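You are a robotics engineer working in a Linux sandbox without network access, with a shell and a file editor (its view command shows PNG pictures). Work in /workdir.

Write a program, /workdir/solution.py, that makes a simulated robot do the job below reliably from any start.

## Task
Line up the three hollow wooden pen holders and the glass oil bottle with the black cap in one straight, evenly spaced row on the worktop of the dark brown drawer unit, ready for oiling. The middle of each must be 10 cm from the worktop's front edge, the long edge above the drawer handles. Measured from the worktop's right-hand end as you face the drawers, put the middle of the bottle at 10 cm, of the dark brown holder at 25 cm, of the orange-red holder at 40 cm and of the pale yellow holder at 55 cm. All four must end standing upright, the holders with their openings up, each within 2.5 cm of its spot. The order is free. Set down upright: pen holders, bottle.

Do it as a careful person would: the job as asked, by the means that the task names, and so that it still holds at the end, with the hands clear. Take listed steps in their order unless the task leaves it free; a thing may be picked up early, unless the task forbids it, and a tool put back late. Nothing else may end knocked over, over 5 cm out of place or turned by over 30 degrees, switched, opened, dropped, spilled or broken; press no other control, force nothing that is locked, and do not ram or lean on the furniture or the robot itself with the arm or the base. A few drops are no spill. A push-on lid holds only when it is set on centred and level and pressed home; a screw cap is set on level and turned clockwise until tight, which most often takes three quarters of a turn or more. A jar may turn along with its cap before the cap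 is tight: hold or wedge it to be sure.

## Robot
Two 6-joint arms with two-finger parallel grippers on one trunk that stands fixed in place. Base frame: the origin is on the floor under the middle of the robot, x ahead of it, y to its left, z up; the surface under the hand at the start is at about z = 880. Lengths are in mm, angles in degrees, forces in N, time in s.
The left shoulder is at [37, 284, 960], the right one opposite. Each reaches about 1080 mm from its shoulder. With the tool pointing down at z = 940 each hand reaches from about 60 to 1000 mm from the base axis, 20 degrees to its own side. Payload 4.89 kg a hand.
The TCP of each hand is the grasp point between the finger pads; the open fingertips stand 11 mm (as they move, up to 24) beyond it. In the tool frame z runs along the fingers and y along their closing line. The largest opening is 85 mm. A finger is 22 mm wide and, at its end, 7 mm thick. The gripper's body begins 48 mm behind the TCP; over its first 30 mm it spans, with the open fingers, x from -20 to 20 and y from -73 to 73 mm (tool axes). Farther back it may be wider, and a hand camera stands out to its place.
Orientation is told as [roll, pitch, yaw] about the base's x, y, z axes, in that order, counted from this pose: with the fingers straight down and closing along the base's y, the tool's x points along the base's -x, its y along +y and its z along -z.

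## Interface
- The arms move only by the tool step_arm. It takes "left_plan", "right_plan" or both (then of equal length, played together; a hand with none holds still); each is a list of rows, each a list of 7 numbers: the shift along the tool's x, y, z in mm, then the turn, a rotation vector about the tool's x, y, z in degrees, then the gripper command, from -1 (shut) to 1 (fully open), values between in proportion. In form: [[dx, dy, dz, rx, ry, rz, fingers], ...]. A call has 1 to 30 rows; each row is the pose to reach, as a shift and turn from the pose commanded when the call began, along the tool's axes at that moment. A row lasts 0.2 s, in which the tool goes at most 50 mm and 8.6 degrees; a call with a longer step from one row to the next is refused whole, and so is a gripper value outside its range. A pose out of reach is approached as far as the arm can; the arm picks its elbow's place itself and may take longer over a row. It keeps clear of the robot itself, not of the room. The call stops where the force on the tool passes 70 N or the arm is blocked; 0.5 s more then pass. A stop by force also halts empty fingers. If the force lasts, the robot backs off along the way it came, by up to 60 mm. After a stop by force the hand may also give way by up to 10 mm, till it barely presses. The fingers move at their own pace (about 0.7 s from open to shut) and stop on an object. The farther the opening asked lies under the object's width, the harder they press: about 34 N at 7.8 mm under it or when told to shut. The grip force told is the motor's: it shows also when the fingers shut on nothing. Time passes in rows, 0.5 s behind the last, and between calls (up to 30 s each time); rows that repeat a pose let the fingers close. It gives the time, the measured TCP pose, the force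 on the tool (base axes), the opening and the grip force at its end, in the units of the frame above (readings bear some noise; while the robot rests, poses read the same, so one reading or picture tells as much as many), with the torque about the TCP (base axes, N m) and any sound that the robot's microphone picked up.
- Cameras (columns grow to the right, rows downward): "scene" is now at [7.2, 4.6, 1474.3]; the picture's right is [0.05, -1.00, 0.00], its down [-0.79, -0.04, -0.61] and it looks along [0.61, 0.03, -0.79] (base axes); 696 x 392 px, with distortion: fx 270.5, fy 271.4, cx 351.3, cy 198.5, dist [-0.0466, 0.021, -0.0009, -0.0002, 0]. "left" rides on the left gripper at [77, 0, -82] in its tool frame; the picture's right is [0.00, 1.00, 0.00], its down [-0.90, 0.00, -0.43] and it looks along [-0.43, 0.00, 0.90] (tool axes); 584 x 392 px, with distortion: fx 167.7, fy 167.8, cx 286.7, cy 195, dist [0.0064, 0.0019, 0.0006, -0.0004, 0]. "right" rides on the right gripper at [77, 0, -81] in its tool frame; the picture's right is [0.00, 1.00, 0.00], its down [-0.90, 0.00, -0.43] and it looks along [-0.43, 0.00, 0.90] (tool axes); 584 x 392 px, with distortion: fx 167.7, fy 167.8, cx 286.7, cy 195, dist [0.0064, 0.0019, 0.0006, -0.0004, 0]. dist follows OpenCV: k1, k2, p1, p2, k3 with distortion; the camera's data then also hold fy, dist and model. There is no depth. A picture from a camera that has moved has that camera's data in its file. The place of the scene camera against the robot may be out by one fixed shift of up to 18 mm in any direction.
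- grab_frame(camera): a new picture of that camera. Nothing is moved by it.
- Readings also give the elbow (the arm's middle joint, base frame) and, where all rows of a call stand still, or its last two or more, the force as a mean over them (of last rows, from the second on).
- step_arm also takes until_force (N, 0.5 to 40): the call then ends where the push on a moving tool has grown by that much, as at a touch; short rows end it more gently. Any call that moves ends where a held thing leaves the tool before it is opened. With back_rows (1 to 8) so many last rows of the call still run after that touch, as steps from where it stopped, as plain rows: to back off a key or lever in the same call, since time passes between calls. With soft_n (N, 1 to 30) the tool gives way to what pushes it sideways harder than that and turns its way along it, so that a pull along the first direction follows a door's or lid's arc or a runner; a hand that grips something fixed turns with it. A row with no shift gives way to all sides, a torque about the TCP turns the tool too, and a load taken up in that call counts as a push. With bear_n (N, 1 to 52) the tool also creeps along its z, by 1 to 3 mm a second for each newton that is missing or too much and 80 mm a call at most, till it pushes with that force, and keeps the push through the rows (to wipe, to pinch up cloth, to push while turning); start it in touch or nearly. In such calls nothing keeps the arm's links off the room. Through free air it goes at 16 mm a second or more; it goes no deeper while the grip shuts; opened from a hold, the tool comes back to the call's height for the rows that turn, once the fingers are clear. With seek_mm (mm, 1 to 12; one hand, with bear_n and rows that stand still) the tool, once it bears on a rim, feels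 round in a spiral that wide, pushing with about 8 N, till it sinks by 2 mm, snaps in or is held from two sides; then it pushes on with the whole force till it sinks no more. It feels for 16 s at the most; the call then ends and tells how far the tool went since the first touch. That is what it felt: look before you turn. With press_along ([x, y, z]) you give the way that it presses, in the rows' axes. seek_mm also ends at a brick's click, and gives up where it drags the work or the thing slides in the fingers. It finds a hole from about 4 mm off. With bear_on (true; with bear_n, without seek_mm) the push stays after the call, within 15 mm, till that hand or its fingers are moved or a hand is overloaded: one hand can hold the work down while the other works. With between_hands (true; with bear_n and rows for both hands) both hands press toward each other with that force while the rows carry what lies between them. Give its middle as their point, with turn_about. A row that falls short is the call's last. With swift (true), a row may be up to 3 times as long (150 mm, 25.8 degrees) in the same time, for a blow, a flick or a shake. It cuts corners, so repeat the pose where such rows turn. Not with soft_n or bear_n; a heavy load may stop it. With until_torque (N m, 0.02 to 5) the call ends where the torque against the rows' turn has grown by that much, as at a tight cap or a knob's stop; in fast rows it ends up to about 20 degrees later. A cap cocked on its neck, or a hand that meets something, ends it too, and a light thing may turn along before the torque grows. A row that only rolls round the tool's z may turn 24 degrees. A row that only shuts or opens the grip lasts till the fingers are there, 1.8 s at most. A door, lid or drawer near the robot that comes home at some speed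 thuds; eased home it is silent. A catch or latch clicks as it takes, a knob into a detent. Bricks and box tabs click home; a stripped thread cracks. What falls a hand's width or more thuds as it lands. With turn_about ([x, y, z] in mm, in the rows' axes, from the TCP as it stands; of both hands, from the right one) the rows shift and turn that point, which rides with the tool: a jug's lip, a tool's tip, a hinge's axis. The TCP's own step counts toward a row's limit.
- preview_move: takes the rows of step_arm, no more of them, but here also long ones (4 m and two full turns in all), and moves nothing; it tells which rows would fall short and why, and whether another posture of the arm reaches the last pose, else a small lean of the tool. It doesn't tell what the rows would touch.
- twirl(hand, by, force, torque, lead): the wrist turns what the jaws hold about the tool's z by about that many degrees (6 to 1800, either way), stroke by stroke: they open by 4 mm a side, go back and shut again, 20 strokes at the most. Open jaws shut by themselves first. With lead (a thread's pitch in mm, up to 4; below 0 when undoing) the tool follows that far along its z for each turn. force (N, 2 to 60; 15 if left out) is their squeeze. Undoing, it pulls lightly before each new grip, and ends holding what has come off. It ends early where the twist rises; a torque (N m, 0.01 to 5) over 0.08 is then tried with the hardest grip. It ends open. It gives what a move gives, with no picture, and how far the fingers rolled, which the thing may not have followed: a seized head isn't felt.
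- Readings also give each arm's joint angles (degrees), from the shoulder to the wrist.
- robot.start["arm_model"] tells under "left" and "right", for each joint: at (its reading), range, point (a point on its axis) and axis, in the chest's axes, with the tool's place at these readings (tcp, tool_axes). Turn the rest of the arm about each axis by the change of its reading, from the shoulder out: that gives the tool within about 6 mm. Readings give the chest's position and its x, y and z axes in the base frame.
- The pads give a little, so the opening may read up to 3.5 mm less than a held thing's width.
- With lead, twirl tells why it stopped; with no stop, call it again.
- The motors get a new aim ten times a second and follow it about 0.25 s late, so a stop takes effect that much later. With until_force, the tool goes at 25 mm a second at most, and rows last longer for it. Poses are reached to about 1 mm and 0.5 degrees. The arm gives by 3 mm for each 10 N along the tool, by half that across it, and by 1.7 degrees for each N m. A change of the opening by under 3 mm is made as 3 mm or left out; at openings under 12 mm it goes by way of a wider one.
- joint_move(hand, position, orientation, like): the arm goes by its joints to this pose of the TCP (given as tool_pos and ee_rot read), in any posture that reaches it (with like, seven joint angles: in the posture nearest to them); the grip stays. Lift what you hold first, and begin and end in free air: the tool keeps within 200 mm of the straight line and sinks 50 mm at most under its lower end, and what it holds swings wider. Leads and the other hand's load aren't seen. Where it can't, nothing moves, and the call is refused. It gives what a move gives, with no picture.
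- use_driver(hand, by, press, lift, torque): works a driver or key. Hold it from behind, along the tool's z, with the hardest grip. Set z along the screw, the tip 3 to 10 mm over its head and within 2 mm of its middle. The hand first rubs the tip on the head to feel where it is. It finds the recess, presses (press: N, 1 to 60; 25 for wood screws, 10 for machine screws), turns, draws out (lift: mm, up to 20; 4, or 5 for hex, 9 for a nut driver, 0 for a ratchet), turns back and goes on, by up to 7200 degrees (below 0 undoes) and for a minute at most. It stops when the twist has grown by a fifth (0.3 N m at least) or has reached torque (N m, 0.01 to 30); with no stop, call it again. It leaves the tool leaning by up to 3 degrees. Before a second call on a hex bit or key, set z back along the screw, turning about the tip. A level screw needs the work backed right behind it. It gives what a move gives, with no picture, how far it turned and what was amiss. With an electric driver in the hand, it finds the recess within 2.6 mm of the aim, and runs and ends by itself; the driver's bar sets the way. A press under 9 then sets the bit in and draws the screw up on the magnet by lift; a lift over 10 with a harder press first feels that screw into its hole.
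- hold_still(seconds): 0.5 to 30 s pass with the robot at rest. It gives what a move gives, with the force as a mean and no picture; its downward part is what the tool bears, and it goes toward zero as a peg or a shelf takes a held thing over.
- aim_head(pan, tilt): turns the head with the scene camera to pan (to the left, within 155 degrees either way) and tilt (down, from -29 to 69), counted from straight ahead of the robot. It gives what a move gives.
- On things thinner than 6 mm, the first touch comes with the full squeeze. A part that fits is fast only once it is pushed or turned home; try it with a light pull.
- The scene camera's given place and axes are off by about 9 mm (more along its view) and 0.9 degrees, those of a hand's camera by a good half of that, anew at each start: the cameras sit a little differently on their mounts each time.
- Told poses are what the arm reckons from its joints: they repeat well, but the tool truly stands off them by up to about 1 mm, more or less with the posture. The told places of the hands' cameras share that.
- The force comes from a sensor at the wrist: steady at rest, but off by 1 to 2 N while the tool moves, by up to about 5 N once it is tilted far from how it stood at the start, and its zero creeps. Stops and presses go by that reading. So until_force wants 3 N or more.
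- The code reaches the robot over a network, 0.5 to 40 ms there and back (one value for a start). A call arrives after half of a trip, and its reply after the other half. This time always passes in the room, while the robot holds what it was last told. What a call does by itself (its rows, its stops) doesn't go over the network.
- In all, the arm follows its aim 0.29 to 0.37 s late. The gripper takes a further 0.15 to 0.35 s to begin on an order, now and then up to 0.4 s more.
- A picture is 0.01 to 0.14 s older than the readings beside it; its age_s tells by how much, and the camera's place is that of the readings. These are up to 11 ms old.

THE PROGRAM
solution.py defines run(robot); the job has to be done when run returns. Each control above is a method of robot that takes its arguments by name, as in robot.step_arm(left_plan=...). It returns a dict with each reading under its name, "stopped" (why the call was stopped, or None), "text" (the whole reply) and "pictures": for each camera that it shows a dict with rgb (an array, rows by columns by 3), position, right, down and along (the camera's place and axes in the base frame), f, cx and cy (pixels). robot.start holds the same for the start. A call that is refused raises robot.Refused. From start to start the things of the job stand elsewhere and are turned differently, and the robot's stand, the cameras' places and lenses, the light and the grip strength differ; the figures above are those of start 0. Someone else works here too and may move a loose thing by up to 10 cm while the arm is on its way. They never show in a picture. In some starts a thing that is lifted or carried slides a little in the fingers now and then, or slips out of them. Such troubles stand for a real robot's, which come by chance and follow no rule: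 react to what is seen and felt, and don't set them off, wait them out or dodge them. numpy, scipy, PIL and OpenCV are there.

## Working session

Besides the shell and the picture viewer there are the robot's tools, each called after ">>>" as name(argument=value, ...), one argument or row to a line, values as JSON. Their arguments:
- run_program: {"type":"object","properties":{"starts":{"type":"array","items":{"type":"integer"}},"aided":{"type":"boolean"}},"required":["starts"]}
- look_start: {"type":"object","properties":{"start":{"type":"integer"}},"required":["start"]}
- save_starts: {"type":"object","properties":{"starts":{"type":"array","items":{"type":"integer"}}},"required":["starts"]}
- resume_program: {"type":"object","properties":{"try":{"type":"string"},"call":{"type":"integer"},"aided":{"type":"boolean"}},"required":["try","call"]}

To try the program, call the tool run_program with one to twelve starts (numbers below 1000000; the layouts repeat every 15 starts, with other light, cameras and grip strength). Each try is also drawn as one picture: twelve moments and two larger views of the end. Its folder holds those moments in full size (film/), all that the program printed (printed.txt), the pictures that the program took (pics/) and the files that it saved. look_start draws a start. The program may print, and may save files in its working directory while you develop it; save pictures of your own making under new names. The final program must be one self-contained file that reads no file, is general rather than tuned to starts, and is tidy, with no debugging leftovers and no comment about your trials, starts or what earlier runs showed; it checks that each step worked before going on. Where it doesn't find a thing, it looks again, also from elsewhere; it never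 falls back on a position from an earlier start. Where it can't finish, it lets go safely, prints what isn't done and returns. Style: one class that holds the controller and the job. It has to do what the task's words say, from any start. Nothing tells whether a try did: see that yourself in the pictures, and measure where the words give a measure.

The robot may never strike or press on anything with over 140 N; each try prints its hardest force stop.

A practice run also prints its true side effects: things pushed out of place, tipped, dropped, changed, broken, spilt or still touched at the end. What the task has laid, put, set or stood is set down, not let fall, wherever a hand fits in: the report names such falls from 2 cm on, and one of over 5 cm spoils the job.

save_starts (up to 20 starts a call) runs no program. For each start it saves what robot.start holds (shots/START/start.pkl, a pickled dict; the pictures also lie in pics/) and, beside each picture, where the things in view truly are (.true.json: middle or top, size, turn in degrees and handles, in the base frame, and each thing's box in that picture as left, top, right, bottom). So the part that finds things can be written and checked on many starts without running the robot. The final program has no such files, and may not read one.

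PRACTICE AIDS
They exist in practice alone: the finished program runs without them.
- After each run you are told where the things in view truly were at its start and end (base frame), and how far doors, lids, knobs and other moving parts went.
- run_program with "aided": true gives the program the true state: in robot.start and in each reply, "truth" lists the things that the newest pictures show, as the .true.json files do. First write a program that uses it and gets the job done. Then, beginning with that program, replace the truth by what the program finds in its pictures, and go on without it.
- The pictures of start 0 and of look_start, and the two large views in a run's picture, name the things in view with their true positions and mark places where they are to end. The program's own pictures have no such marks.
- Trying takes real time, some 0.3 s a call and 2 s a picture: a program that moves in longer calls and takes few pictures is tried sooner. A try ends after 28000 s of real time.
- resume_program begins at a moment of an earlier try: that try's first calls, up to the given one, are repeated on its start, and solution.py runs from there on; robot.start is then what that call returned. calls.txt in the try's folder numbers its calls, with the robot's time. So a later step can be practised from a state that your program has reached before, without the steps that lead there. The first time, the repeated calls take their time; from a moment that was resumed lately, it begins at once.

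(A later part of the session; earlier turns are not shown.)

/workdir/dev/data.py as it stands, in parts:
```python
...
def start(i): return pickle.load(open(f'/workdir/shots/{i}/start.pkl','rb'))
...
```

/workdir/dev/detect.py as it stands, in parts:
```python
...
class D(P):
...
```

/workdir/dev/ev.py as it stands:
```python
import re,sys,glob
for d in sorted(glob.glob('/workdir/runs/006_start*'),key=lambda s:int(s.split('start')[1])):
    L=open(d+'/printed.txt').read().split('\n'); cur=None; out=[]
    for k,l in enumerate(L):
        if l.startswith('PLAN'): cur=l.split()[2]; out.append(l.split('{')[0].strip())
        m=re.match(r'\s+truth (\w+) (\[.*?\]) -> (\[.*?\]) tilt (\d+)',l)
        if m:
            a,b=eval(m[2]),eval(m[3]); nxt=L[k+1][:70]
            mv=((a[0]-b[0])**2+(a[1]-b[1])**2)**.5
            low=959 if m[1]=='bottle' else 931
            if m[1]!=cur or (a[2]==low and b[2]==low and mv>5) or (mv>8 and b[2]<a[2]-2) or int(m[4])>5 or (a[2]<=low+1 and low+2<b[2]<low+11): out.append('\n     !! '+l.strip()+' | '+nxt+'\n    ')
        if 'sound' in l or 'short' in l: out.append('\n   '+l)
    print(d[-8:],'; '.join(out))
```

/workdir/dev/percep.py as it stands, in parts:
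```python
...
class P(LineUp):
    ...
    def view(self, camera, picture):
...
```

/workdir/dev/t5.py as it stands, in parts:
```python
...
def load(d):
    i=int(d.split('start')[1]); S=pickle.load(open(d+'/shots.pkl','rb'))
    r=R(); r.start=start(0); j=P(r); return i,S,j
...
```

```bash
cd /workdir; cat dev/percep.py; cat dev/detect.py
```

```text
from motion import *
from scipy.optimize import least_squares


def project(view, points):
    local = (points - view["position"]) @ view["axes"].T
    xy = local[..., :2] / np.maximum(local[..., 2:], 1e-3)
    r2 = np.sum(xy * xy, -1, keepdims=True)
    k1, k2, p1, p2, k3 = view["dist"]
    near = np.minimum(r2, 6)
    bent = xy * (1 + near * (k1 + near * (k2 + near * k3)) + 2 * (xy @ [p2, p1])[..., None]) + near * [p2, p1]
    return np.clip(bent * view["focus"] + view["centre"], -1e4, 1e4)


def sample(image, pixels, outside=0.0):
    flat = pixels.reshape(len(pixels), -1, 2).astype(np.float32)
    values = cv2.remap(image, flat, None, cv2.INTER_LINEAR, borderValue=(outside,) * 4)
    return values.reshape(pixels.shape[:-1] + image.shape[2:])


def corrected(told, error):
    axes = Rotation.from_rotvec(error[3:], degrees=True).as_matrix() @ told["axes"]
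    return {**told, "position": told["position"] + error[:3] @ told["axes"], "axes": axes}


class P(LineUp):
    def __init__(self, robot):
        super().__init__(robot)
        self.errors = {c: np.zeros(6) for c in ("scene", "left", "right")}
        self.slab = 30.0

    def view(self, camera, picture):
        rgb = picture["rgb"].astype(np.float32)
        view = dict(camera=camera, position=np.array(picture["position"]), axes=np.array([picture[k] for k in ("right", "down", "along")]),
                    focus=np.array([picture["f"], picture["fy"]]), centre=np.array([picture["cx"], picture["cy"]]),
                    dist=np.array(picture["dist"], float), rgb=rgb, log=np.log(cv2.GaussianBlur(rgb, (0, 0), 0.8) + 4))
        rows, columns = rgb.shape[:2]
        pixels = np.stack(np.meshgrid(np.arange(1, columns, 3.0), np.arange(1, rows, 3.0)), -1)
        flat = cv2.undistortPoints(((pixels - view["centre"]) / view["focus"]).reshape(-1, 1, 2), np.eye(3), view["dist"])
        true = corrected(view, self.errors[camera])
        rays = np.c_[flat[:, 0], np.ones(len(flat))] @ true["axes"]
        rays /= norm(rays)[:, None]
        hidden = np.zeros(len(rays), bool)
        for hand in SIDES:
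            _, centres, radii = self.posture(hand, self.pose(hand), self.now[hand + "_grip_width"])
            away = norm(centres - true["position"])
            apart = away > radii + 20
            hidden |= (rays @ (centres - true["position"])[apart].T > np.sqrt(away**2 - np.minimum(radii, away)**2)[apart]).any(1)
        view["free"] = cv2.resize(1 - hidden.reshape(pixels.shape[:2]).astype(np.float32), (columns, rows))
        return view

    def find_worktop(self, view):
        features = np.dstack([(view["log"][..., 0] - view["log"][..., 2]) / 0.1, view["log"][..., 0] / 0.3])
        features[view["free"] < 0.5] = np.nan
        cell = 10.0
        grid = np.stack(np.meshgrid(*[np.arange(-1000, 1001, cell)] * 2), -1)
        middle = view["position"][:2] + 700 * unit(bearing(view["axes"][2]))
        long, deep = np.round(self.size / cell).astype(int)
        best = (0,)
        for angle in np.arange(0, 180, 2.0):
            axes = unit(np.array([angle, angle - 90]))
            plan = sample(features, project(view, np.insert(middle + grid @ axes, 2, self.top, -1)), np.nan)
            steps = [sum(np.nan_to_num(np.tanh(np.roll(plan, -k, axis) - np.roll(plan, k, axis))).mean(-1) for k in (2, 4)) / 2
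                     for axis in (0, 1)]
            along, across = cv2.blur(steps[0], (long, 1), anchor=(0, 0)), cv2.blur(steps[1], (1, deep), anchor=(0, 0))
            score = (along[:-deep, :-long] - along[deep:, :-long] + across[:-deep, :-long] - across[:-deep, long:]) / 4
            at = np.unravel_index(score.argmax(), score.shape)
            if score[at] > best[0]:
                best = (score[at], middle + (grid[at] + self.size / 2) @ axes, axes)
        self.score = best[0]
        if best[0] < 0.42:
            return False
        _, centre, axes = best
        self.axes = axes * np.sign((centre - view["position"][:2]) @ axes[1])
        self.corner = centre - self.size / 2 @ self.axes
        return True

    def edge_marks(self, told, reach):
        """Pixels at which the picture shows the worktop's outline, looked for within reach (mm) of the present estimate."""
        view = corrected(told, self.errors[told["camera"]])
        eye = (view["position"][:2] - self.corner) @ self.axes.T
        marks = []
        for axis, far in ((0, 0), (0, 1), (1, 0), (1, 1)):
            outward = (2 * far - 1) * self.axes[axis]
            beyond = (eye[axis] - far * self.size[axis]) * (2 * far - 1) > 0
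            along = np.arange(40, self.size[1 - axis] - 30, 30.0)[:, None] + np.linspace(-15, 15, 9)
            points = np.insert(self.corner + far * self.size[axis] * self.axes[axis] + along[..., None] * self.axes[1 - axis],
                               2, self.top - beyond * self.slab, -1)
            pixels = project(view, points)
            tangent = pixels[:, -1] - pixels[:, 0]
            normal = tangent[:, ::-1] * [1, -1] / (norm(tangent)[:, None] + 1e-9)
            scale = np.sum((project(view, points[:, 4] + np.r_[outward, 0]) - pixels[:, 4]) * normal, -1)
            normal *= np.sign(scale)[:, None]
            offsets = np.arange(-40, 40.1, 0.5)
            strips = pixels[:, :, None] + offsets[:, None] * normal[:, None, None]
            log, rgb = sample(view["log"], strips).mean(1), sample(view["rgb"], strips).mean(1)
            free = sample(view["free"], strips).min(1) > 0.9
            drop = np.roll(log, 3, 1) - np.roll(log, -3, 1)
            strength = (drop[..., 0] - drop[..., 2]) / 0.1 + drop[..., 0] / 0.15
            strength *= np.roll(free, 4, 1) & np.roll(free, -4, 1) & (abs(offsets) < np.clip(reach * abs(scale), 2.5, 36)[:, None])
            slope = norm(np.roll(rgb, 1, 1) - np.roll(rgb, -1, 1)) ** 2
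            for k, at in enumerate(strength.argmax(1)):
                if strength[k, at] > 0.8 and free[k, len(offsets) // 2]:
                    near = slice(at - 3, at + 4)
                    offset = np.average(offsets[near], weights=slope[k, near] + 1e-6)
                    marks.append([*points[k, 4], *(pixels[k, 4] + offset * normal[k]), *normal[k], axis, far, beyond, along[k, 4]])
        return np.reshape(marks, (-1, 11))

    def fit_worktop(self, views, reaches=(60, 30, 12, 5)):
        cameras = list(self.errors)
        prior = np.r_[0, 0, 0, 880, 1000, 580, 32, np.zeros(18)]
        spread_ = np.r_[np.inf, np.inf, np.inf, 1.5, 1.5, 1.5, 2, [12, 12, 12, 0.8, 0.8, 0.8], [3, 3, 4, 0.4, 0.4, 0.4] * 2]

        def adopt(x):
            self.corner, self.axes = x[:2], unit(np.array([x[2], x[2] - 90]))
            self.top, self.size, self.slab = x[3], x[4:6], x[6]
            self.errors = dict(zip(cameras, x[7:].reshape(-1, 6)))

        def misfit(x):
            adopt(x)
            parts = []
            for told, m in zip(views, marks):
                axis = m[:, 7].astype(int)
                xy = self.corner + (m[:, 8] * self.size[axis])[:, None] * self.axes[axis] + m[:, 10:11] * self.axes[1 - axis]
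                pixels = project(corrected(told, self.errors[told["camera"]]), np.c_[xy, self.top - m[:, 9] * self.slab])
                parts.append(np.sum((pixels - m[:, 3:5]) * m[:, 5:7], -1))
            off = np.concatenate(parts) / soft
            return np.r_[np.sign(off) * np.sqrt(np.log1p(off**2)), (x - prior) / spread_]

        x = np.r_[self.corner, bearing(self.axes[0]), self.top, self.size, self.slab, np.ravel(list(self.errors.values()))]
        for reach in reaches:
            marks = [self.edge_marks(view, reach) for view in views]
            soft = max(reach / 12, 0.6)
            fit = least_squares(misfit, x, x_scale=np.minimum(spread_, 5), max_nfev=25)
            x = fit.x
            adopt(x)
        self.marks = marks
        return np.median(abs(fit.fun[:-len(x)])) * soft, len(fit.fun) - len(x)
from percep import *

HOLDERS = ("brown", "red", "yellow")
# red/green and green/blue at the worktop's brightness, their gain in shade, darkest, brightest
COLOURS = {
    "brown": (0.05, -0.02, 0.16, 0.12, -2.6, -0.65),
    "red": (0.25, 0.18, 0.25, 0.22, -2.2, 0.1),
    "yellow": (0.12, 0.28, 0.14, 0.30, -2.0, 0.1),
    "black": (-0.08, -0.13, 0.02, 0.02, -4.0, -0.95),
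    "worktop": (0.0, 0.0, 0.14, 0.08, -0.5, 0.4),
    "wall": (-0.10, -0.13, 0.0, 0.0, -0.6, 0.6),
}


def disc(radius):
    return cv2.getStructuringElement(cv2.MORPH_ELLIPSE, (2 * round(radius) + 1,) * 2).astype(np.float32)


class D(P):
    def colour_maps(self, view, plan):
        pixels = project(view, np.insert(plan, 2, self.top, -1))
        seen = sample(view["free"], pixels) > 0.9
        if seen.sum() < 200:
            return None
        red, green, blue = np.moveaxis(view["log"] - np.median(sample(view["log"], pixels)[seen], 0), -1, 0)
        width = 0.05 * (1 + np.maximum(-red, 0))
        fits = []
        for rg, gb, rg_gain, gb_gain, darkest, brightest in COLOURS.values():
            level = np.clip(red, darkest, brightest)
            fits.append(((red - green - rg + rg_gain * level) ** 2 + (green - blue - gb + gb_gain * level) ** 2) / width**2
                        + ((red - level) / 0.12) ** 2)
        odds = np.exp((np.min(fits, 0) - fits) / 2)
        return dict(zip(COLOURS, odds / odds.sum(0) * view["free"]))

    def outline_fit(self, view, name, xy):
        away = view["position"][:2] - xy
        turns = np.arange(-180, 180, 9.0)
        if name == "bottle":
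            radius, rings, low, high = 14.3, [(14.3, 160.5, False), (14.3, 144, True)], 146, 159
        else:
            radius, rings, low, high = 38, [(32, 102, None), (40, 97, False), (40.5, 3, True)], 15, 80
        graze = np.degrees(np.arccos(min(radius / norm(away), 1)))
        points, tangents = [], []
        for r, z, near in rings:
            angles = bearing(away) + (turns if near is None else turns[(abs(turns) < graze) == near])
            points.append(np.insert(r * unit(angles), 2, z, -1))
            tangents.append(np.insert(unit(angles + 90), 2, 0, -1))
        if graze > 30:
            for side in (-1, 1):
                points.append(np.c_[np.tile(radius * unit(bearing(away) + side * graze), (6, 1)), np.linspace(low, high, 6)])
                tangents.append(np.tile(UP, (6, 1)))
        points = np.vstack(points) + np.r_[xy, self.top]
        normals = (project(view, points + np.vstack(tangents)) - project(view, points))[:, ::-1] * [1, -1]
        normals *= 1.1 / norm(normals)[:, None]
        shifts = np.stack(np.meshgrid(*[np.arange(-14, 14.1, 1)] * 2, [0]), -1).reshape(-1, 3)
        pixels = project(view, points + shifts[:, None])
        free = sample(view["free"], pixels) > 0.9
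        edge = np.tanh(norm(sample(view["log"], pixels + normals) - sample(view["log"], pixels - normals)) / (0.9 if name == "bottle" else 0.4))
        score = np.where(free, edge, 0.3).mean(1)
        best = score.argmax()
        weights = np.maximum(score - 0.96 * score[best], 0) * (norm(shifts - shifts[best]) < 5)
        return xy + weights @ shifts[:, :2] / weights.sum(), edge[best][free[best]].sum() / max(free[best].sum(), 1), free[best].mean()

    def detect(self, told):
        view = corrected(told, self.errors[told["camera"]])
        cell = 5
        plan = self.corner + np.stack(np.meshgrid(np.arange(0, self.size[0], cell), np.arange(0, self.size[1], cell)), -1) @ self.axes
        maps = self.colour_maps(view, plan)
        if maps is None:
            return {}
        self.maps = maps
        maps["bare"] = maps["worktop"] + maps["wall"]

        def share(image, radius, heights):
            layers = np.mean([sample(image, project(view, np.insert(plan, 2, self.top + z, -1))) for z in heights], 0)
            kernel = disc(radius / cell)
            return cv2.filter2D(layers, -1, kernel / kernel.sum())

        body = share(np.dstack([maps[k] for k in (*HOLDERS, "bare")]), 35, (10, 40, 70, 98))
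        scores = {name: body[..., k] - body[..., 3] for k, name in enumerate(HOLDERS)}
        cap = share(maps["black"], 10, (149, 157))
        around = share(maps["black"] + maps["brown"] + 1 - view["free"], 32, (153,))
        oil = share(maps["red"] + maps["yellow"] + maps["wall"], 20, (10, 40))
        scores["bottle"] = cap * np.clip(2.0 - 2 * around, 0, 1) * np.clip(0.4 + oil, 0, 1)
        found = {}
        for name, score in scores.items():
            at = np.unravel_index(score.argmax(), score.shape)
            near = (score > score[at] - 0.03) & (norm(plan - plan[at]) < 30)
            xy = plan[near].mean(0)
            if score[at] > 0.15:
                fit, edge, seen = self.outline_fit(view, name, xy)
                found[name] = dict(xy=fit, coarse=xy, score=score[at], edge=edge, seen=seen, dist=norm(view["position"] - np.r_[fit, self.top + 100]))
        return found
```

```bash
cd /workdir/dev; for f in data.py t5.py t6.py t7.py t8.py; do echo "#### $f"; cat $f; done
```

```text
#### data.py
import pickle, json, numpy as np, glob
KEY={'walnut':'brown','cherry':'red','maple':'yellow','bottle':'bottle','worktop':'top'}
def key(n):
    for k,v in KEY.items():
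        if k in n: return v
LAY={}
for f in glob.glob('/workdir/shots/*/pics/*.true.json'):
    i=int(f.split('/')[3])
    for t in json.load(open(f))['things']:
        k=key(t['name'])
        if k: LAY.setdefault(i%15,{})[k]=np.array(t.get('centre',t.get('top')))
LAY[3].setdefault('top',np.array([810.5,109.4,880])); LAY[10].setdefault('top',np.array([881.,109.,880]))
def start(i): return pickle.load(open(f'/workdir/shots/{i}/start.pkl','rb'))
U=np.array([1,1.])/2**.5; V=np.array([1,-1.])/2**.5
def corner(i): return LAY[i%15]['top'][:2]-496*U-280*V
if __name__=='__main__':
    for i in range(15):
        L=LAY[i]
        if 'top' not in L: print(i,'no top'); continue
        c=corner(i); print(i,c.round(),{k:np.round([(L[k][:2]-c)@U,(L[k][:2]-c)@V]).tolist() for k in('bottle','brown','red','yellow')})
    import collections
    print(collections.Counter((tuple(start(i)['left_ee_rot']),tuple(start(i)['right_ee_rot'])) for i in range(60)))
    print(collections.Counter(str({c:p['rgb'].shape for c,p in start(i)['pictures'].items()}) for i in range(60)))
    P=np.array([start(i)['left_tool_pos']+start(i)['right_tool_pos']+start(i)['head pan, tilt']+[start(i)['pictures']['scene']['f']] for i in range(60)]); print(P.min(0),P.max(0))
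#### t5.py
from percep import *; from data import *
import time,glob,sys
class R: pass
np.set_printoptions(suppress=True,linewidth=200)
def load(d):
    i=int(d.split('start')[1]); S=pickle.load(open(d+'/shots.pkl','rb'))
    r=R(); r.start=start(0); j=P(r); return i,S,j
def mk(j,s):
    j.now=s['state']; return j.view(s['cam'],s['pic'])
def calib(d,verbose=True):
    i,S,j=load(d)
    sv=[s for s in S if s['tag']=='survey']
    if not sv: return
    t=time.time()
    v=mk(j,sv[0]); j.find_worktop(v); c0=j.corner-corner(i)
    j.fit_worktop([v],(60,30,12)); c1=j.corner-corner(i)
    views=[v]+[mk(j,s) for s in S if s['tag']=='calib']
    q=j.fit_worktop(views,(40,20,10,5))
    if verbose: print(i,round(j.score,2),c0.round(),c1.round(),'final uv',((j.corner-corner(i))@np.array([U,V]).T).round(1),bearing(j.axes[0]).round(2),j.top.round(1),j.size.round(1),j.slab.round(1),np.round(q,2),round(time.time()-t,1))
    return i,S,j,views
if __name__=='__main__':
  for d in sorted(glob.glob('/workdir/runs/006_start*')):
    o=calib(d)
    if not o: continue
    i,S,j,views=o
    print('      ',{k:e.round(1).tolist() for k,e in j.errors.items()})
    if i==1:
        ims=[]
        for v,m in list(zip(views,j.marks))[:6]:
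            im=(v['rgb']*(0.6+0.4*v['free'][...,None])+(1-v['free'][...,None])*[0,0,60]).astype(np.uint8)[:,:,::-1].copy()
            for p in m: cv2.circle(im,tuple(np.round(p[3:5]).astype(int)),1,(0,255,0),-1)
            ims.append(im[:,-584:] if v['camera']!='scene' else im[:,56:640])
        cv2.imwrite('a.png',np.vstack([np.hstack(ims[:3]),np.hstack(ims[3:])]))
#### t6.py
from t5 import *
pts={k:[] for k in('brown','red','yellow','cap','oil','top','black','wall')}
def truthxy(s): return {n:np.array(s['truth'][n]['centre']) for n in SPOTS if n in s['truth']}
CAL={}
for d in sorted(glob.glob('/workdir/runs/006_start*')):
    o=calib(d)
    if not o: continue
    i,S,j,views=o
    CAL[d]=(j.corner,j.axes,j.top,j.size,j.slab,j.errors)
    if i==2:
        out=[]
        for v in (views[4],views[0]):
            a,b=np.meshgrid(np.arange(-40,200,.4),np.arange(200,-40,-.4))
            X=np.insert(corner(i)+a[...,None]*U+b[...,None]*V,2,880,-1)
            im=sample(v['rgb'],project(corrected(v,j.errors[v['camera']]),X)).astype(np.uint8)[:,:,::-1].copy()
            cv2.line(im,(100,400),(100,500),(0,255,0)); cv2.line(im,(100,500),(200,500),(0,255,0)); out.append(im)
        cv2.imwrite('b.png',np.hstack(out))
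    for s in S:
        if s['tag'].split()[0] not in('survey','calib','high','final'): continue
        v=corrected(mk(j,s),j.errors[s['cam']]); T=truthxy(s)
        g=np.stack(np.meshgrid(np.arange(30,970,20.),np.arange(30,550,20.)),-1)
        px=project(v,np.insert(j.corner+g@j.axes,2,880,-1)); ok=sample(v['free'],px)>.9
        L=sample(v['log'],px)[ok]; ref=np.median(L,0)
        def add(k,X):
            px=project(v,X)[None]; ok=sample(v['free'],px)>.9; pts[k].append(sample(v['log'],px)[ok]-ref)
        pts['top'].append(L[::5]-ref)
        rng=np.random.default_rng(0)
        for n,c in T.items():
            rr=lambda r,z0,z1,m=60: np.c_[c[:2]+unit(rng.uniform(0,360,m))*r*np.sqrt(rng.uniform(0,1,(m,1))),880+rng.uniform(z0,z1,m)]
            if n=='bottle': add('cap',rr(9,150,157,20)); add('oil',rr(20,3,18,20))
            else: add(n,rr(30,10,95))
        m=(v['free']<.1)&(v['rgb'].sum(-1)<130); pts['black'].append(v['log'][m][::800]-ref)
        X=np.c_[j.corner+np.c_[rng.uniform(0,1000,40),np.full(40,600)]@j.axes,rng.uniform(850,1050,40)]; add('wall',X)
pickle.dump(CAL,open('cal.pkl','wb'))
col=dict(brown=(30,60,120),red=(0,0,255),yellow=(0,220,255),cap=(255,0,255),oil=(0,255,0),top=(200,200,200),black=(255,120,0),wall=(255,255,0))
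ims=[np.zeros((600,600,3),np.uint8) for _ in range(3)]
for k in ['black','wall','top','brown','red','yellow','oil','cap']:
    L=np.vstack(pts[k]); a=L[:,0]-L[:,1]; b=L[:,1]-L[:,2]; l=L[:,0]
    print(k,len(L),'rg',np.percentile(a,[5,25,50,75,95]).round(2),'gb',np.percentile(b,[5,25,50,75,95]).round(2),'r',np.percentile(l,[5,25,50,75,95]).round(2))
    for im,(x,y) in zip(ims,[((a+.5)*400,(1.4-b)*300),((a+.5)*400,(.5-l)*200),((b+.6)*300,(.5-l)*200)]):
        x=np.clip(x,0,599).astype(int); y=np.clip(y,0,599).astype(int); im[y,x]=col[k]
for im,(x0,y0) in zip(ims,[(200,420),(200,100),(180,100)]): im[y0,::4]=255; im[::4,x0]=255
cv2.imwrite('a.png',np.hstack(ims))
#### t7.py
from detect import *; from data import *
import glob,time,sys
np.set_printoptions(suppress=True,linewidth=200)
class R: pass
CAL=pickle.load(open('cal.pkl','rb')); rows=[]
t=time.time()
for d,c in CAL.items():
    r=R(); r.start=start(0); j=D(r); j.corner,j.axes,j.top,j.size,j.slab,j.errors=c
    for k,s in enumerate(pickle.load(open(d+'/shots.pkl','rb'))):
        if s['tag']=='first' or s['tag'].split()[0] in('held','carried'): continue
        j.now=s['state']; f=j.detect(j.view(s['cam'],s['pic']))
        for n in SPOTS:
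            T=np.array(s['truth'][n]['centre'][:2])
            rows.append(dict(d=d,k=k,cam=s['cam'],tag=s['tag'],name=n,T=T,**f.get(n,{})))
pickle.dump(rows,open('rows.pkl','wb')); print(len(rows)/4,(time.time()-t)/len(rows)*4)
#### t8.py
import pickle,numpy as np,cv2
rows=pickle.load(open('rows.pkl','rb')); np.set_printoptions(suppress=True,linewidth=200)
nm=np.linalg.norm
ims=[]
for n in ('brown','red','yellow','bottle'):
    for grp in ('scene','high','hover','down','placed','calib'):
        if grp=='scene': R=[r for r in rows if r['name']==n and r['cam']=='scene' and r['tag'] in('survey','final')]
        elif grp=='calib': R=[r for r in rows if r['name']==n and r['tag']=='calib' and r.get('score',0)>.5 and r['seen']>.8]
        else: R=[r for r in rows if r['name']==n and r['cam']!='scene' and r['tag']==grp+' '+n]
        F=[r for r in R if 'xy' in r]; q=lambda f:np.percentile([f(r) for r in F],[0,50,100]).round(2)
        print(f'{n:7}{grp:7}',len(F),'/',len(R),'err',q(lambda r:nm(r['xy']-r['T'])).round(1),'coarse',q(lambda r:nm(r['coarse']-r['T'])).round(),'score',q(lambda r:r['score']),'edge',q(lambda r:r['edge']),'seen',q(lambda r:r['seen']))
    im=np.zeros((400,400,3),np.uint8)
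    for r in rows:
        if r['name']==n and 'xy' in r:
            e=nm(r['xy']-r['T']); c=(0,255,0) if e<5 else (0,255,255) if e<12 else (255,120,0) if e<30 else (0,0,255)
            cv2.circle(im,(int(r['score']*390),int(399-r['edge']*390)),3 if r['seen']>.7 else 1,c,1)
    for g in range(0,400,39): im[399-g,::6]=90; im[::6,g]=90
    cv2.putText(im,n,(5,15),0,.5,(255,255,255)); ims.append(im)
cv2.imwrite('a.png',np.hstack(ims))
```

```bash
cd /workdir/dev; cat > t9.py <<'EOF'
from detect import *; from data import *
import sys
class R: pass
CAL=pickle.load(open('cal.pkl','rb'))
d='/workdir/runs/006_start'+sys.argv[1]; c=CAL[d]
r=R(); r.start=start(0); j=D(r); j.corner,j.axes,j.top,j.size,j.slab,j.errors=c
S=pickle.load(open(d+'/shots.pkl','rb'))
print([(k,s['cam'],s['tag']) for k,s in enumerate(S)])
ims=[]
for k,s in enumerate(S):
    if s['cam']!='scene' and s['tag'].split()[-1] in sys.argv[2:] and s['tag'].split()[0] in ('high','hover','down'):
        j.now=s['state']; v=j.view(s['cam'],s['pic'])
        im=(v['rgb']*(0.8+0.2*v['free'][...,None])+(1-v['free'][...,None])*[0,0,50]).astype(np.uint8)[:,:,::-1].copy()
        cv2.putText(im,s['tag'],(5,15),0,.5,(0,255,0)); ims.append(im)
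ims=ims[:6]
cv2.imwrite('a.png',np.vstack([np.hstack(ims[:3]),np.hstack(ims[3:6])]))
EOF
python3 t9.py 1 brown bottle
```

```text
[(0, 'scene', 'first'), (1, 'scene', 'survey'), (2, 'left', 'calib'), (3, 'left', 'calib'), (4, 'left', 'calib'), (5, 'right', 'calib'), (6, 'right', 'calib'), (7, 'right', 'calib'), (8, 'right', 'high red'), (9, 'right', 'hover red'), (10, 'right', 'down red'), (11, 'right', 'held red'), (12, 'right', 'carried red'), (13, 'right', 'placed red'), (14, 'scene', 'placed red'), (15, 'left', 'high yellow'), (16, 'left', 'hover yellow'), (17, 'left', 'down yellow'), (18, 'left', 'held yellow'), (19, 'left', 'carried yellow'), (20, 'left', 'placed yellow'), (21, 'scene', 'placed yellow'), (22, 'left', 'high brown'), (23, 'left', 'hover brown'), (24, 'left', 'down brown'), (25, 'left', 'held brown'), (26, 'left', 'carried brown'), (27, 'left', 'placed brown'), (28, 'scene', 'placed brown'), (29, 'right', 'high bottle'), (30, 'right', 'hover bottle'), (31, 'right', 'down bottle'), (32, 'right', 'held bottle'), (33, 'right', 'carried bottle'), (34, 'right', 'placed bottle'), (35, 'scene', 'placed bottle'), (36, 'scene', 'final')]
```

View /workdir/dev/a.png

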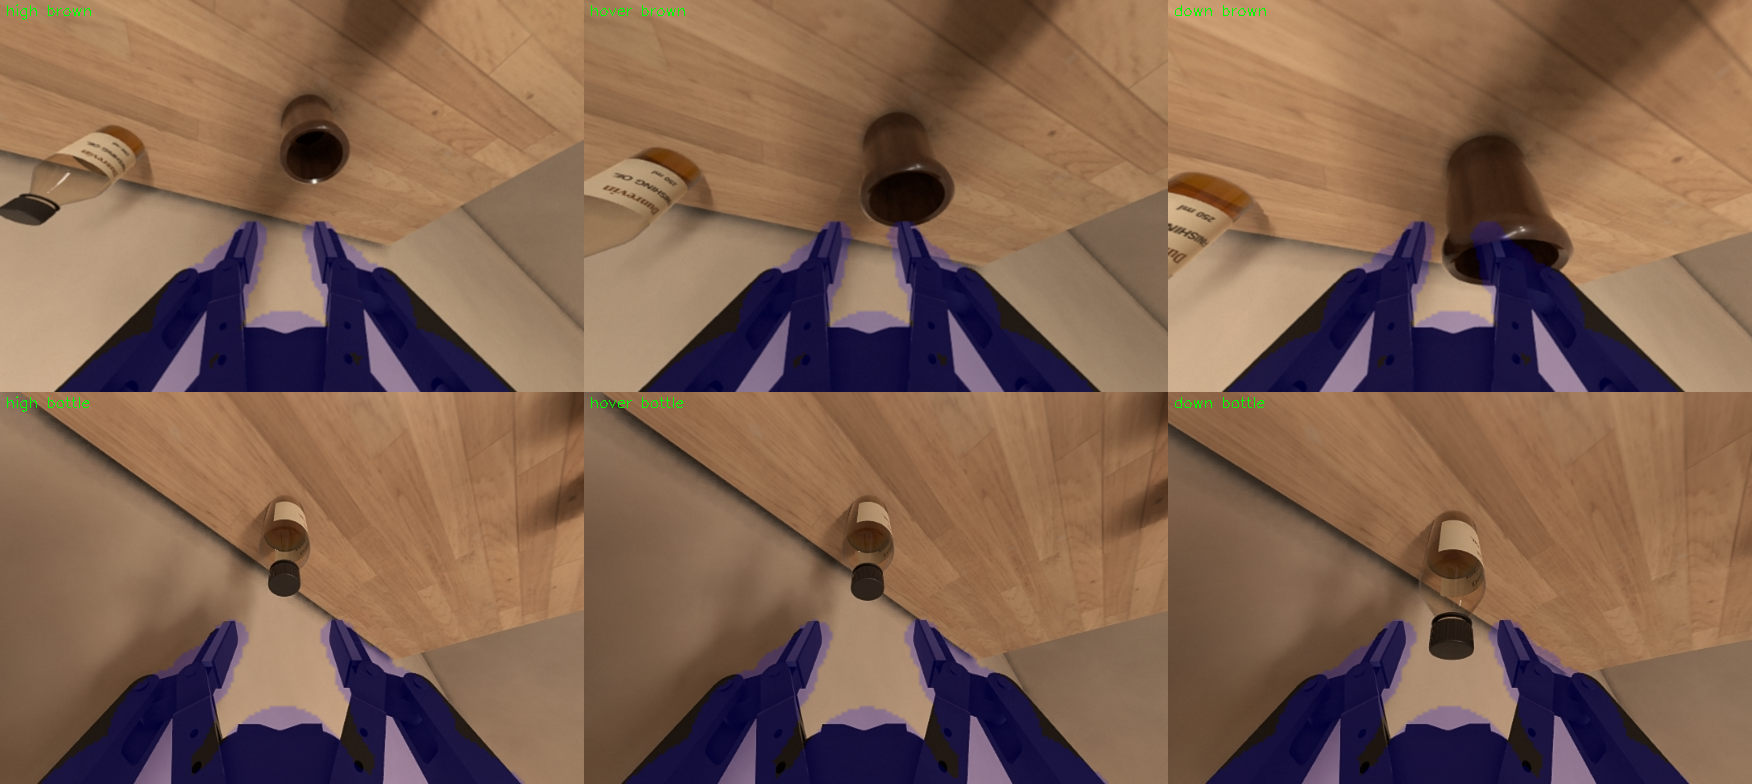

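```bash
cd /workdir; python3 - <<'EOF'
import json,glob,collections
c=collections.Counter()
for f in glob.glob('shots/*/pics/*scene.true.json'):
    for t in json.load(open(f))['things']:
        c[t['name']]+=1
print(c)
EOF
python3 dev/ev.py 2>/dev/null | cut -c1-170 | head -40; grep -A22 "PLAN" runs/006_start1/printed.txt | cut -c1-170 | sed -n 40,75p
```

```text
Counter({'finished maple pen holder': 60, 'finished cherry pen holder': 60, 'finished walnut pen holder': 60, 'bottle of finishing oil': 60, 'lid': 57, 'far drawer unit worktop': 41, 'top far drawer unit drawer': 4})
6_start0 PLAN left yellow 3; 
     !! truth yellow [769.0, 53.0, 944.0] -> [760.0, 189.0, 932.0] tilt 1 |     t 61.7 left [752. 156. 990. -14.   0.] err [-0.7  0.   1.5  0.4  0
    ; PLAN right red 3; PLAN right bottle 18; PLAN left brown 27
6_start1 PLAN right red 4; 
     !! truth red [587.0, -206.0, 945.0] -> [613.0, -71.0, 940.0] tilt 3 |     t 57.9 right [630. -99. 990.  31.   0.] err [ 0.6 -0.3 -1.5 -0.1 -
    ; PLAN left yellow 10; PLAN left brown 20; PLAN right bottle 21
6_start2 PLAN right red 4; PLAN left bottle 3; PLAN left yellow 4; 
     !! truth yellow [689.0, 86.0, 944.0] -> [714.0, 221.0, 941.0] tilt 3 |     t 106.1 left [705. 189. 990. -17.   0.] err [ 0.5 -0.7  0.7 -0.3 -
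    ; PLAN left brown 25; 
     !! truth brown [804.0, 184.0, 944.0] -> [715.0, 73.0, 936.0] tilt 3 |     t 124.8 left [693.  49. 990. -43.   0.] err [-0.3 -0.3  0.1  0.3  
    
6_start3 
6_start4 PLAN right red 11; PLAN right bottle 13; PLAN left yellow 17; 
     !! truth yellow [850.0, -1.0, 931.0] -> [851.0, 63.0, 931.0] tilt 0 |     t 102.9 left [ 853.   32. 1031.  -13.   20.] err [ 0.2 -0.2 -0.  -
    ; PLAN left yellow 9; 
     !! truth yellow [851.0, 63.0, 931.0] -> [851.0, 80.0, 931.0] tilt 0 |     t 105.0 left [ 853.   97. 1100.   -9.   10.] err [-0.2 -0.3  0.   
    ; PLAN left yellow 10; PLAN left brown 36
6_start5 PLAN right red 4; 
     !! truth red [577.0, -195.0, 931.0] -> [531.0, -160.0, 931.0] tilt 0 |     t 48.5 right [ 563. -164. 1029.   24.    0.] err [-0.1  0.   0.2  
    ; PLAN right red 2; PLAN right bottle 3; PLAN left yellow 9; PLAN left brown 28
6_start6 PLAN left yellow 2; PLAN right red 4; PLAN left bottle 3; PLAN left brown 27
6_start7 PLAN left red 5; 
     !! truth red [646.0, -23.0, 946.0] -> [675.0, 115.0, 932.0] tilt 1 |     t 62.0 left [688. 147. 990. -23.   0.] err [-0.1  0.1  0.6 -0.   0
    ; PLAN left yellow 9; PLAN right bottle 11; PLAN left brown 29; 
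     !! truth brown [931.0, 127.0, 944.0] -> [803.0, 71.0, 933.0] tilt 2 |     t 133.7 left [774.  52. 992. -45.  20.] err [-0.5  0.2  0.5  0.1 -
    
6_start8 
6_start9 PLAN right red 4; PLAN right bottle 3; PLAN left yellow 3; PLAN left brown 22
_start10 
_start11 PLAN left yellow 4; PLAN left brown 3; PLAN left red 19; 
     !! truth red [630.0, -15.0, 947.0] -> [679.0, 98.0, 932.0] tilt 1 |     t 103.9 left [670.  66. 990. -13.   0.] err [ 0.2 -0.3  1.5 -0.   
    ; PLAN left bottle 21
plans [('bottle', 'left', 31), ('bottle', 'right', 21), ('brown', 'left', 20), ('brown', 'right', 32)]
PLAN left brown 20 {'pick': -22, 'drop': -39, 'tilt': 20, 'wall': -1} [[905.0, 85.0], [669.0, -4.0], [545.0, 27.0]]
  travel left [ 888.   56. 1100.  -22.   20.] [15 15 15 15]
    t 96.7 left [ 888.   56. 1100.  -22.   20.] err [-0.4 -0.7 -0.3 -0.1 -0.1] F [-1.8, -0.1, -0.6] w 44.0  
    t 98.2 left [ 888.   56. 1031.  -22.   20.] err [ 0.5  0.7 -0.  -0.2  0. ] F [-1.7, -0.3, -0.8] w 44.0  
    t 101.3 left [888.  56. 976. -22.  20.] err [ 0.2 -0.4 -0.1  0.3  0. ] F [-1.6, 0.6, -0.4] w 44.0  
    t 102.9 left [888.  56. 976. -21.  20.] err [ 0.   0.1  0.4 -0.  -0.1] F [-1.6, 1.2, 0.3] w 12.0  
      truth brown [904.0, 86.0, 931.0] -> [904.0, 84.0, 946.0] tilt 2
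    t 104.4 left [888.  56. 992. -22.  20.] err [-0.  -0.7 -0.2 -0.1  0.1] F [-1.7, 0.0, -2.6] w 12.0  
      truth brown [904.0, 84.0, 946.0] -> [774.0, 36.0, 947.0] tilt 2
    t 106.7 left [756.   9. 992. -28.  20.] err [-0.2  0.2  0.2  0.1  0.1] F [-1.0, 0.4, -2.2] w 12.0  
      truth brown [774.0, 36.0, 947.0] -> [644.0, 2.0, 947.0] tilt 2
    t 108.9 left [622. -23. 992. -34.  20.] err [-0.3  0.4  0.7 -0.1  0. ] F [-1.5, -0.6, -1.9] w 12.0  
      truth brown [644.0, 2.0, 947.0] -> [544.0, 28.0, 946.0] tilt 2
    t 110.8 left [520.   5. 992. -39.  20.] err [ 0.4  0.1 -0.8 -0.  -0.3] F [-1.5, -0.1, -1.5] w 12.0  
      truth brown [544.0, 28.0, 946.0] -> [544.0, 27.0, 932.0] tilt 2
    t 113.5 left [520.   5. 967. -39.  20.] err [-0.3 -0.7 10.4  0.  -0. ] F [-2.5, 0.0, -2.2] w 12.0 stopped in row 11 (left hand): the force on the tool changed by as m
      truth brown [544.0, 27.0, 932.0] -> [544.0, 27.0, 931.0] tilt 0
    t 115.0 left [520.   4. 978. -39.  20.] err [0.  0.  0.1 0.  0. ] F [-2.3, 0.1, -0.7] w 44.5  
    t 116.6 left [ 520.    4. 1033.  -39.   20.] err [-0.1  0.5 -0.1  0.   0. ] F [-2.7, 0.5, -1.0] w 44.5  
plans [('bottle', 'left', 30), ('bottle', 'right', 21)]
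PLAN right bottle 21 {'pick': 0, 'drop': 42, 'tilt': 20, 'wall': 1} [[822.0, -212.0], [439.0, -79.0]]
  travel left [ 350.  420. 1250.    0.    0.] [15 15 15 15]
    t 120.5 left [ 350.  420. 1250.    0.    0.] err [-1.1  0.1 -2.   0.1  0.3] F [-1.0, -0.7, 0.1] w 44.5  
  travel right [ 820. -212. 1100.    0.   20.] [15 15 15 15]
    t 124.2 right [ 820. -212. 1100.    0.   20.] err [ 0.2 -0.4 -0.6 -0.2 -0.3] F [0.0, -0.9, 0.4] w 70.0  
    t 125.3 right [ 820. -212. 1094.    0.   20.] err [-0.   0.1  0.3  0.3  0.2] F [0.3, -0.2, 0.6] w 70.0  
    t 128.6 right [ 820. -212. 1039.    0.   20.] err [-0.  -0.2  0.1 -0.2  0.3] F [0.2, -0.7, 0.6] w 70.0  
    t 130.1 right [ 820. -212. 1039.    0.   20.] err [-0.1  0.1  0.  -0.  -0.1] F [0.0, -0.3, 0.4] w 29.1  
      truth bottle [822.0, -212.0, 959.0] -> [822.0, -212.0, 974.0] tilt 0
    t 131.6 right [ 820. -212. 1055.    0.   20.] err [ 0.6 -0.2 -0.2  0.3 -0.2] F [0.2, -0.5, -3.1] w 28.8  
      truth bottle [822.0, -212.0, 974.0] -> [688.0, -166.0, 975.0] tilt 0
    t 133.9 right [ 687. -166. 1055.   15.   20.] err [-0.2  0.2  0.3 -0.1  0.1] F [0.6, -0.4, -2.6] w 29.1  
      truth bottle [688.0, -166.0, 975.0] -> [555.0, -120.0, 975.0] tilt 0
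    t 136.2 right [ 554. -120. 1055.   29.   20.] err [ 0.   0.2 -0.  -0.2 -0.2] F [0.8, -0.5, -2.6] w 29.1  
      truth bottle [555.0, -120.0, 975.0] -> [439.0, -80.0, 975.0] tilt 0
```

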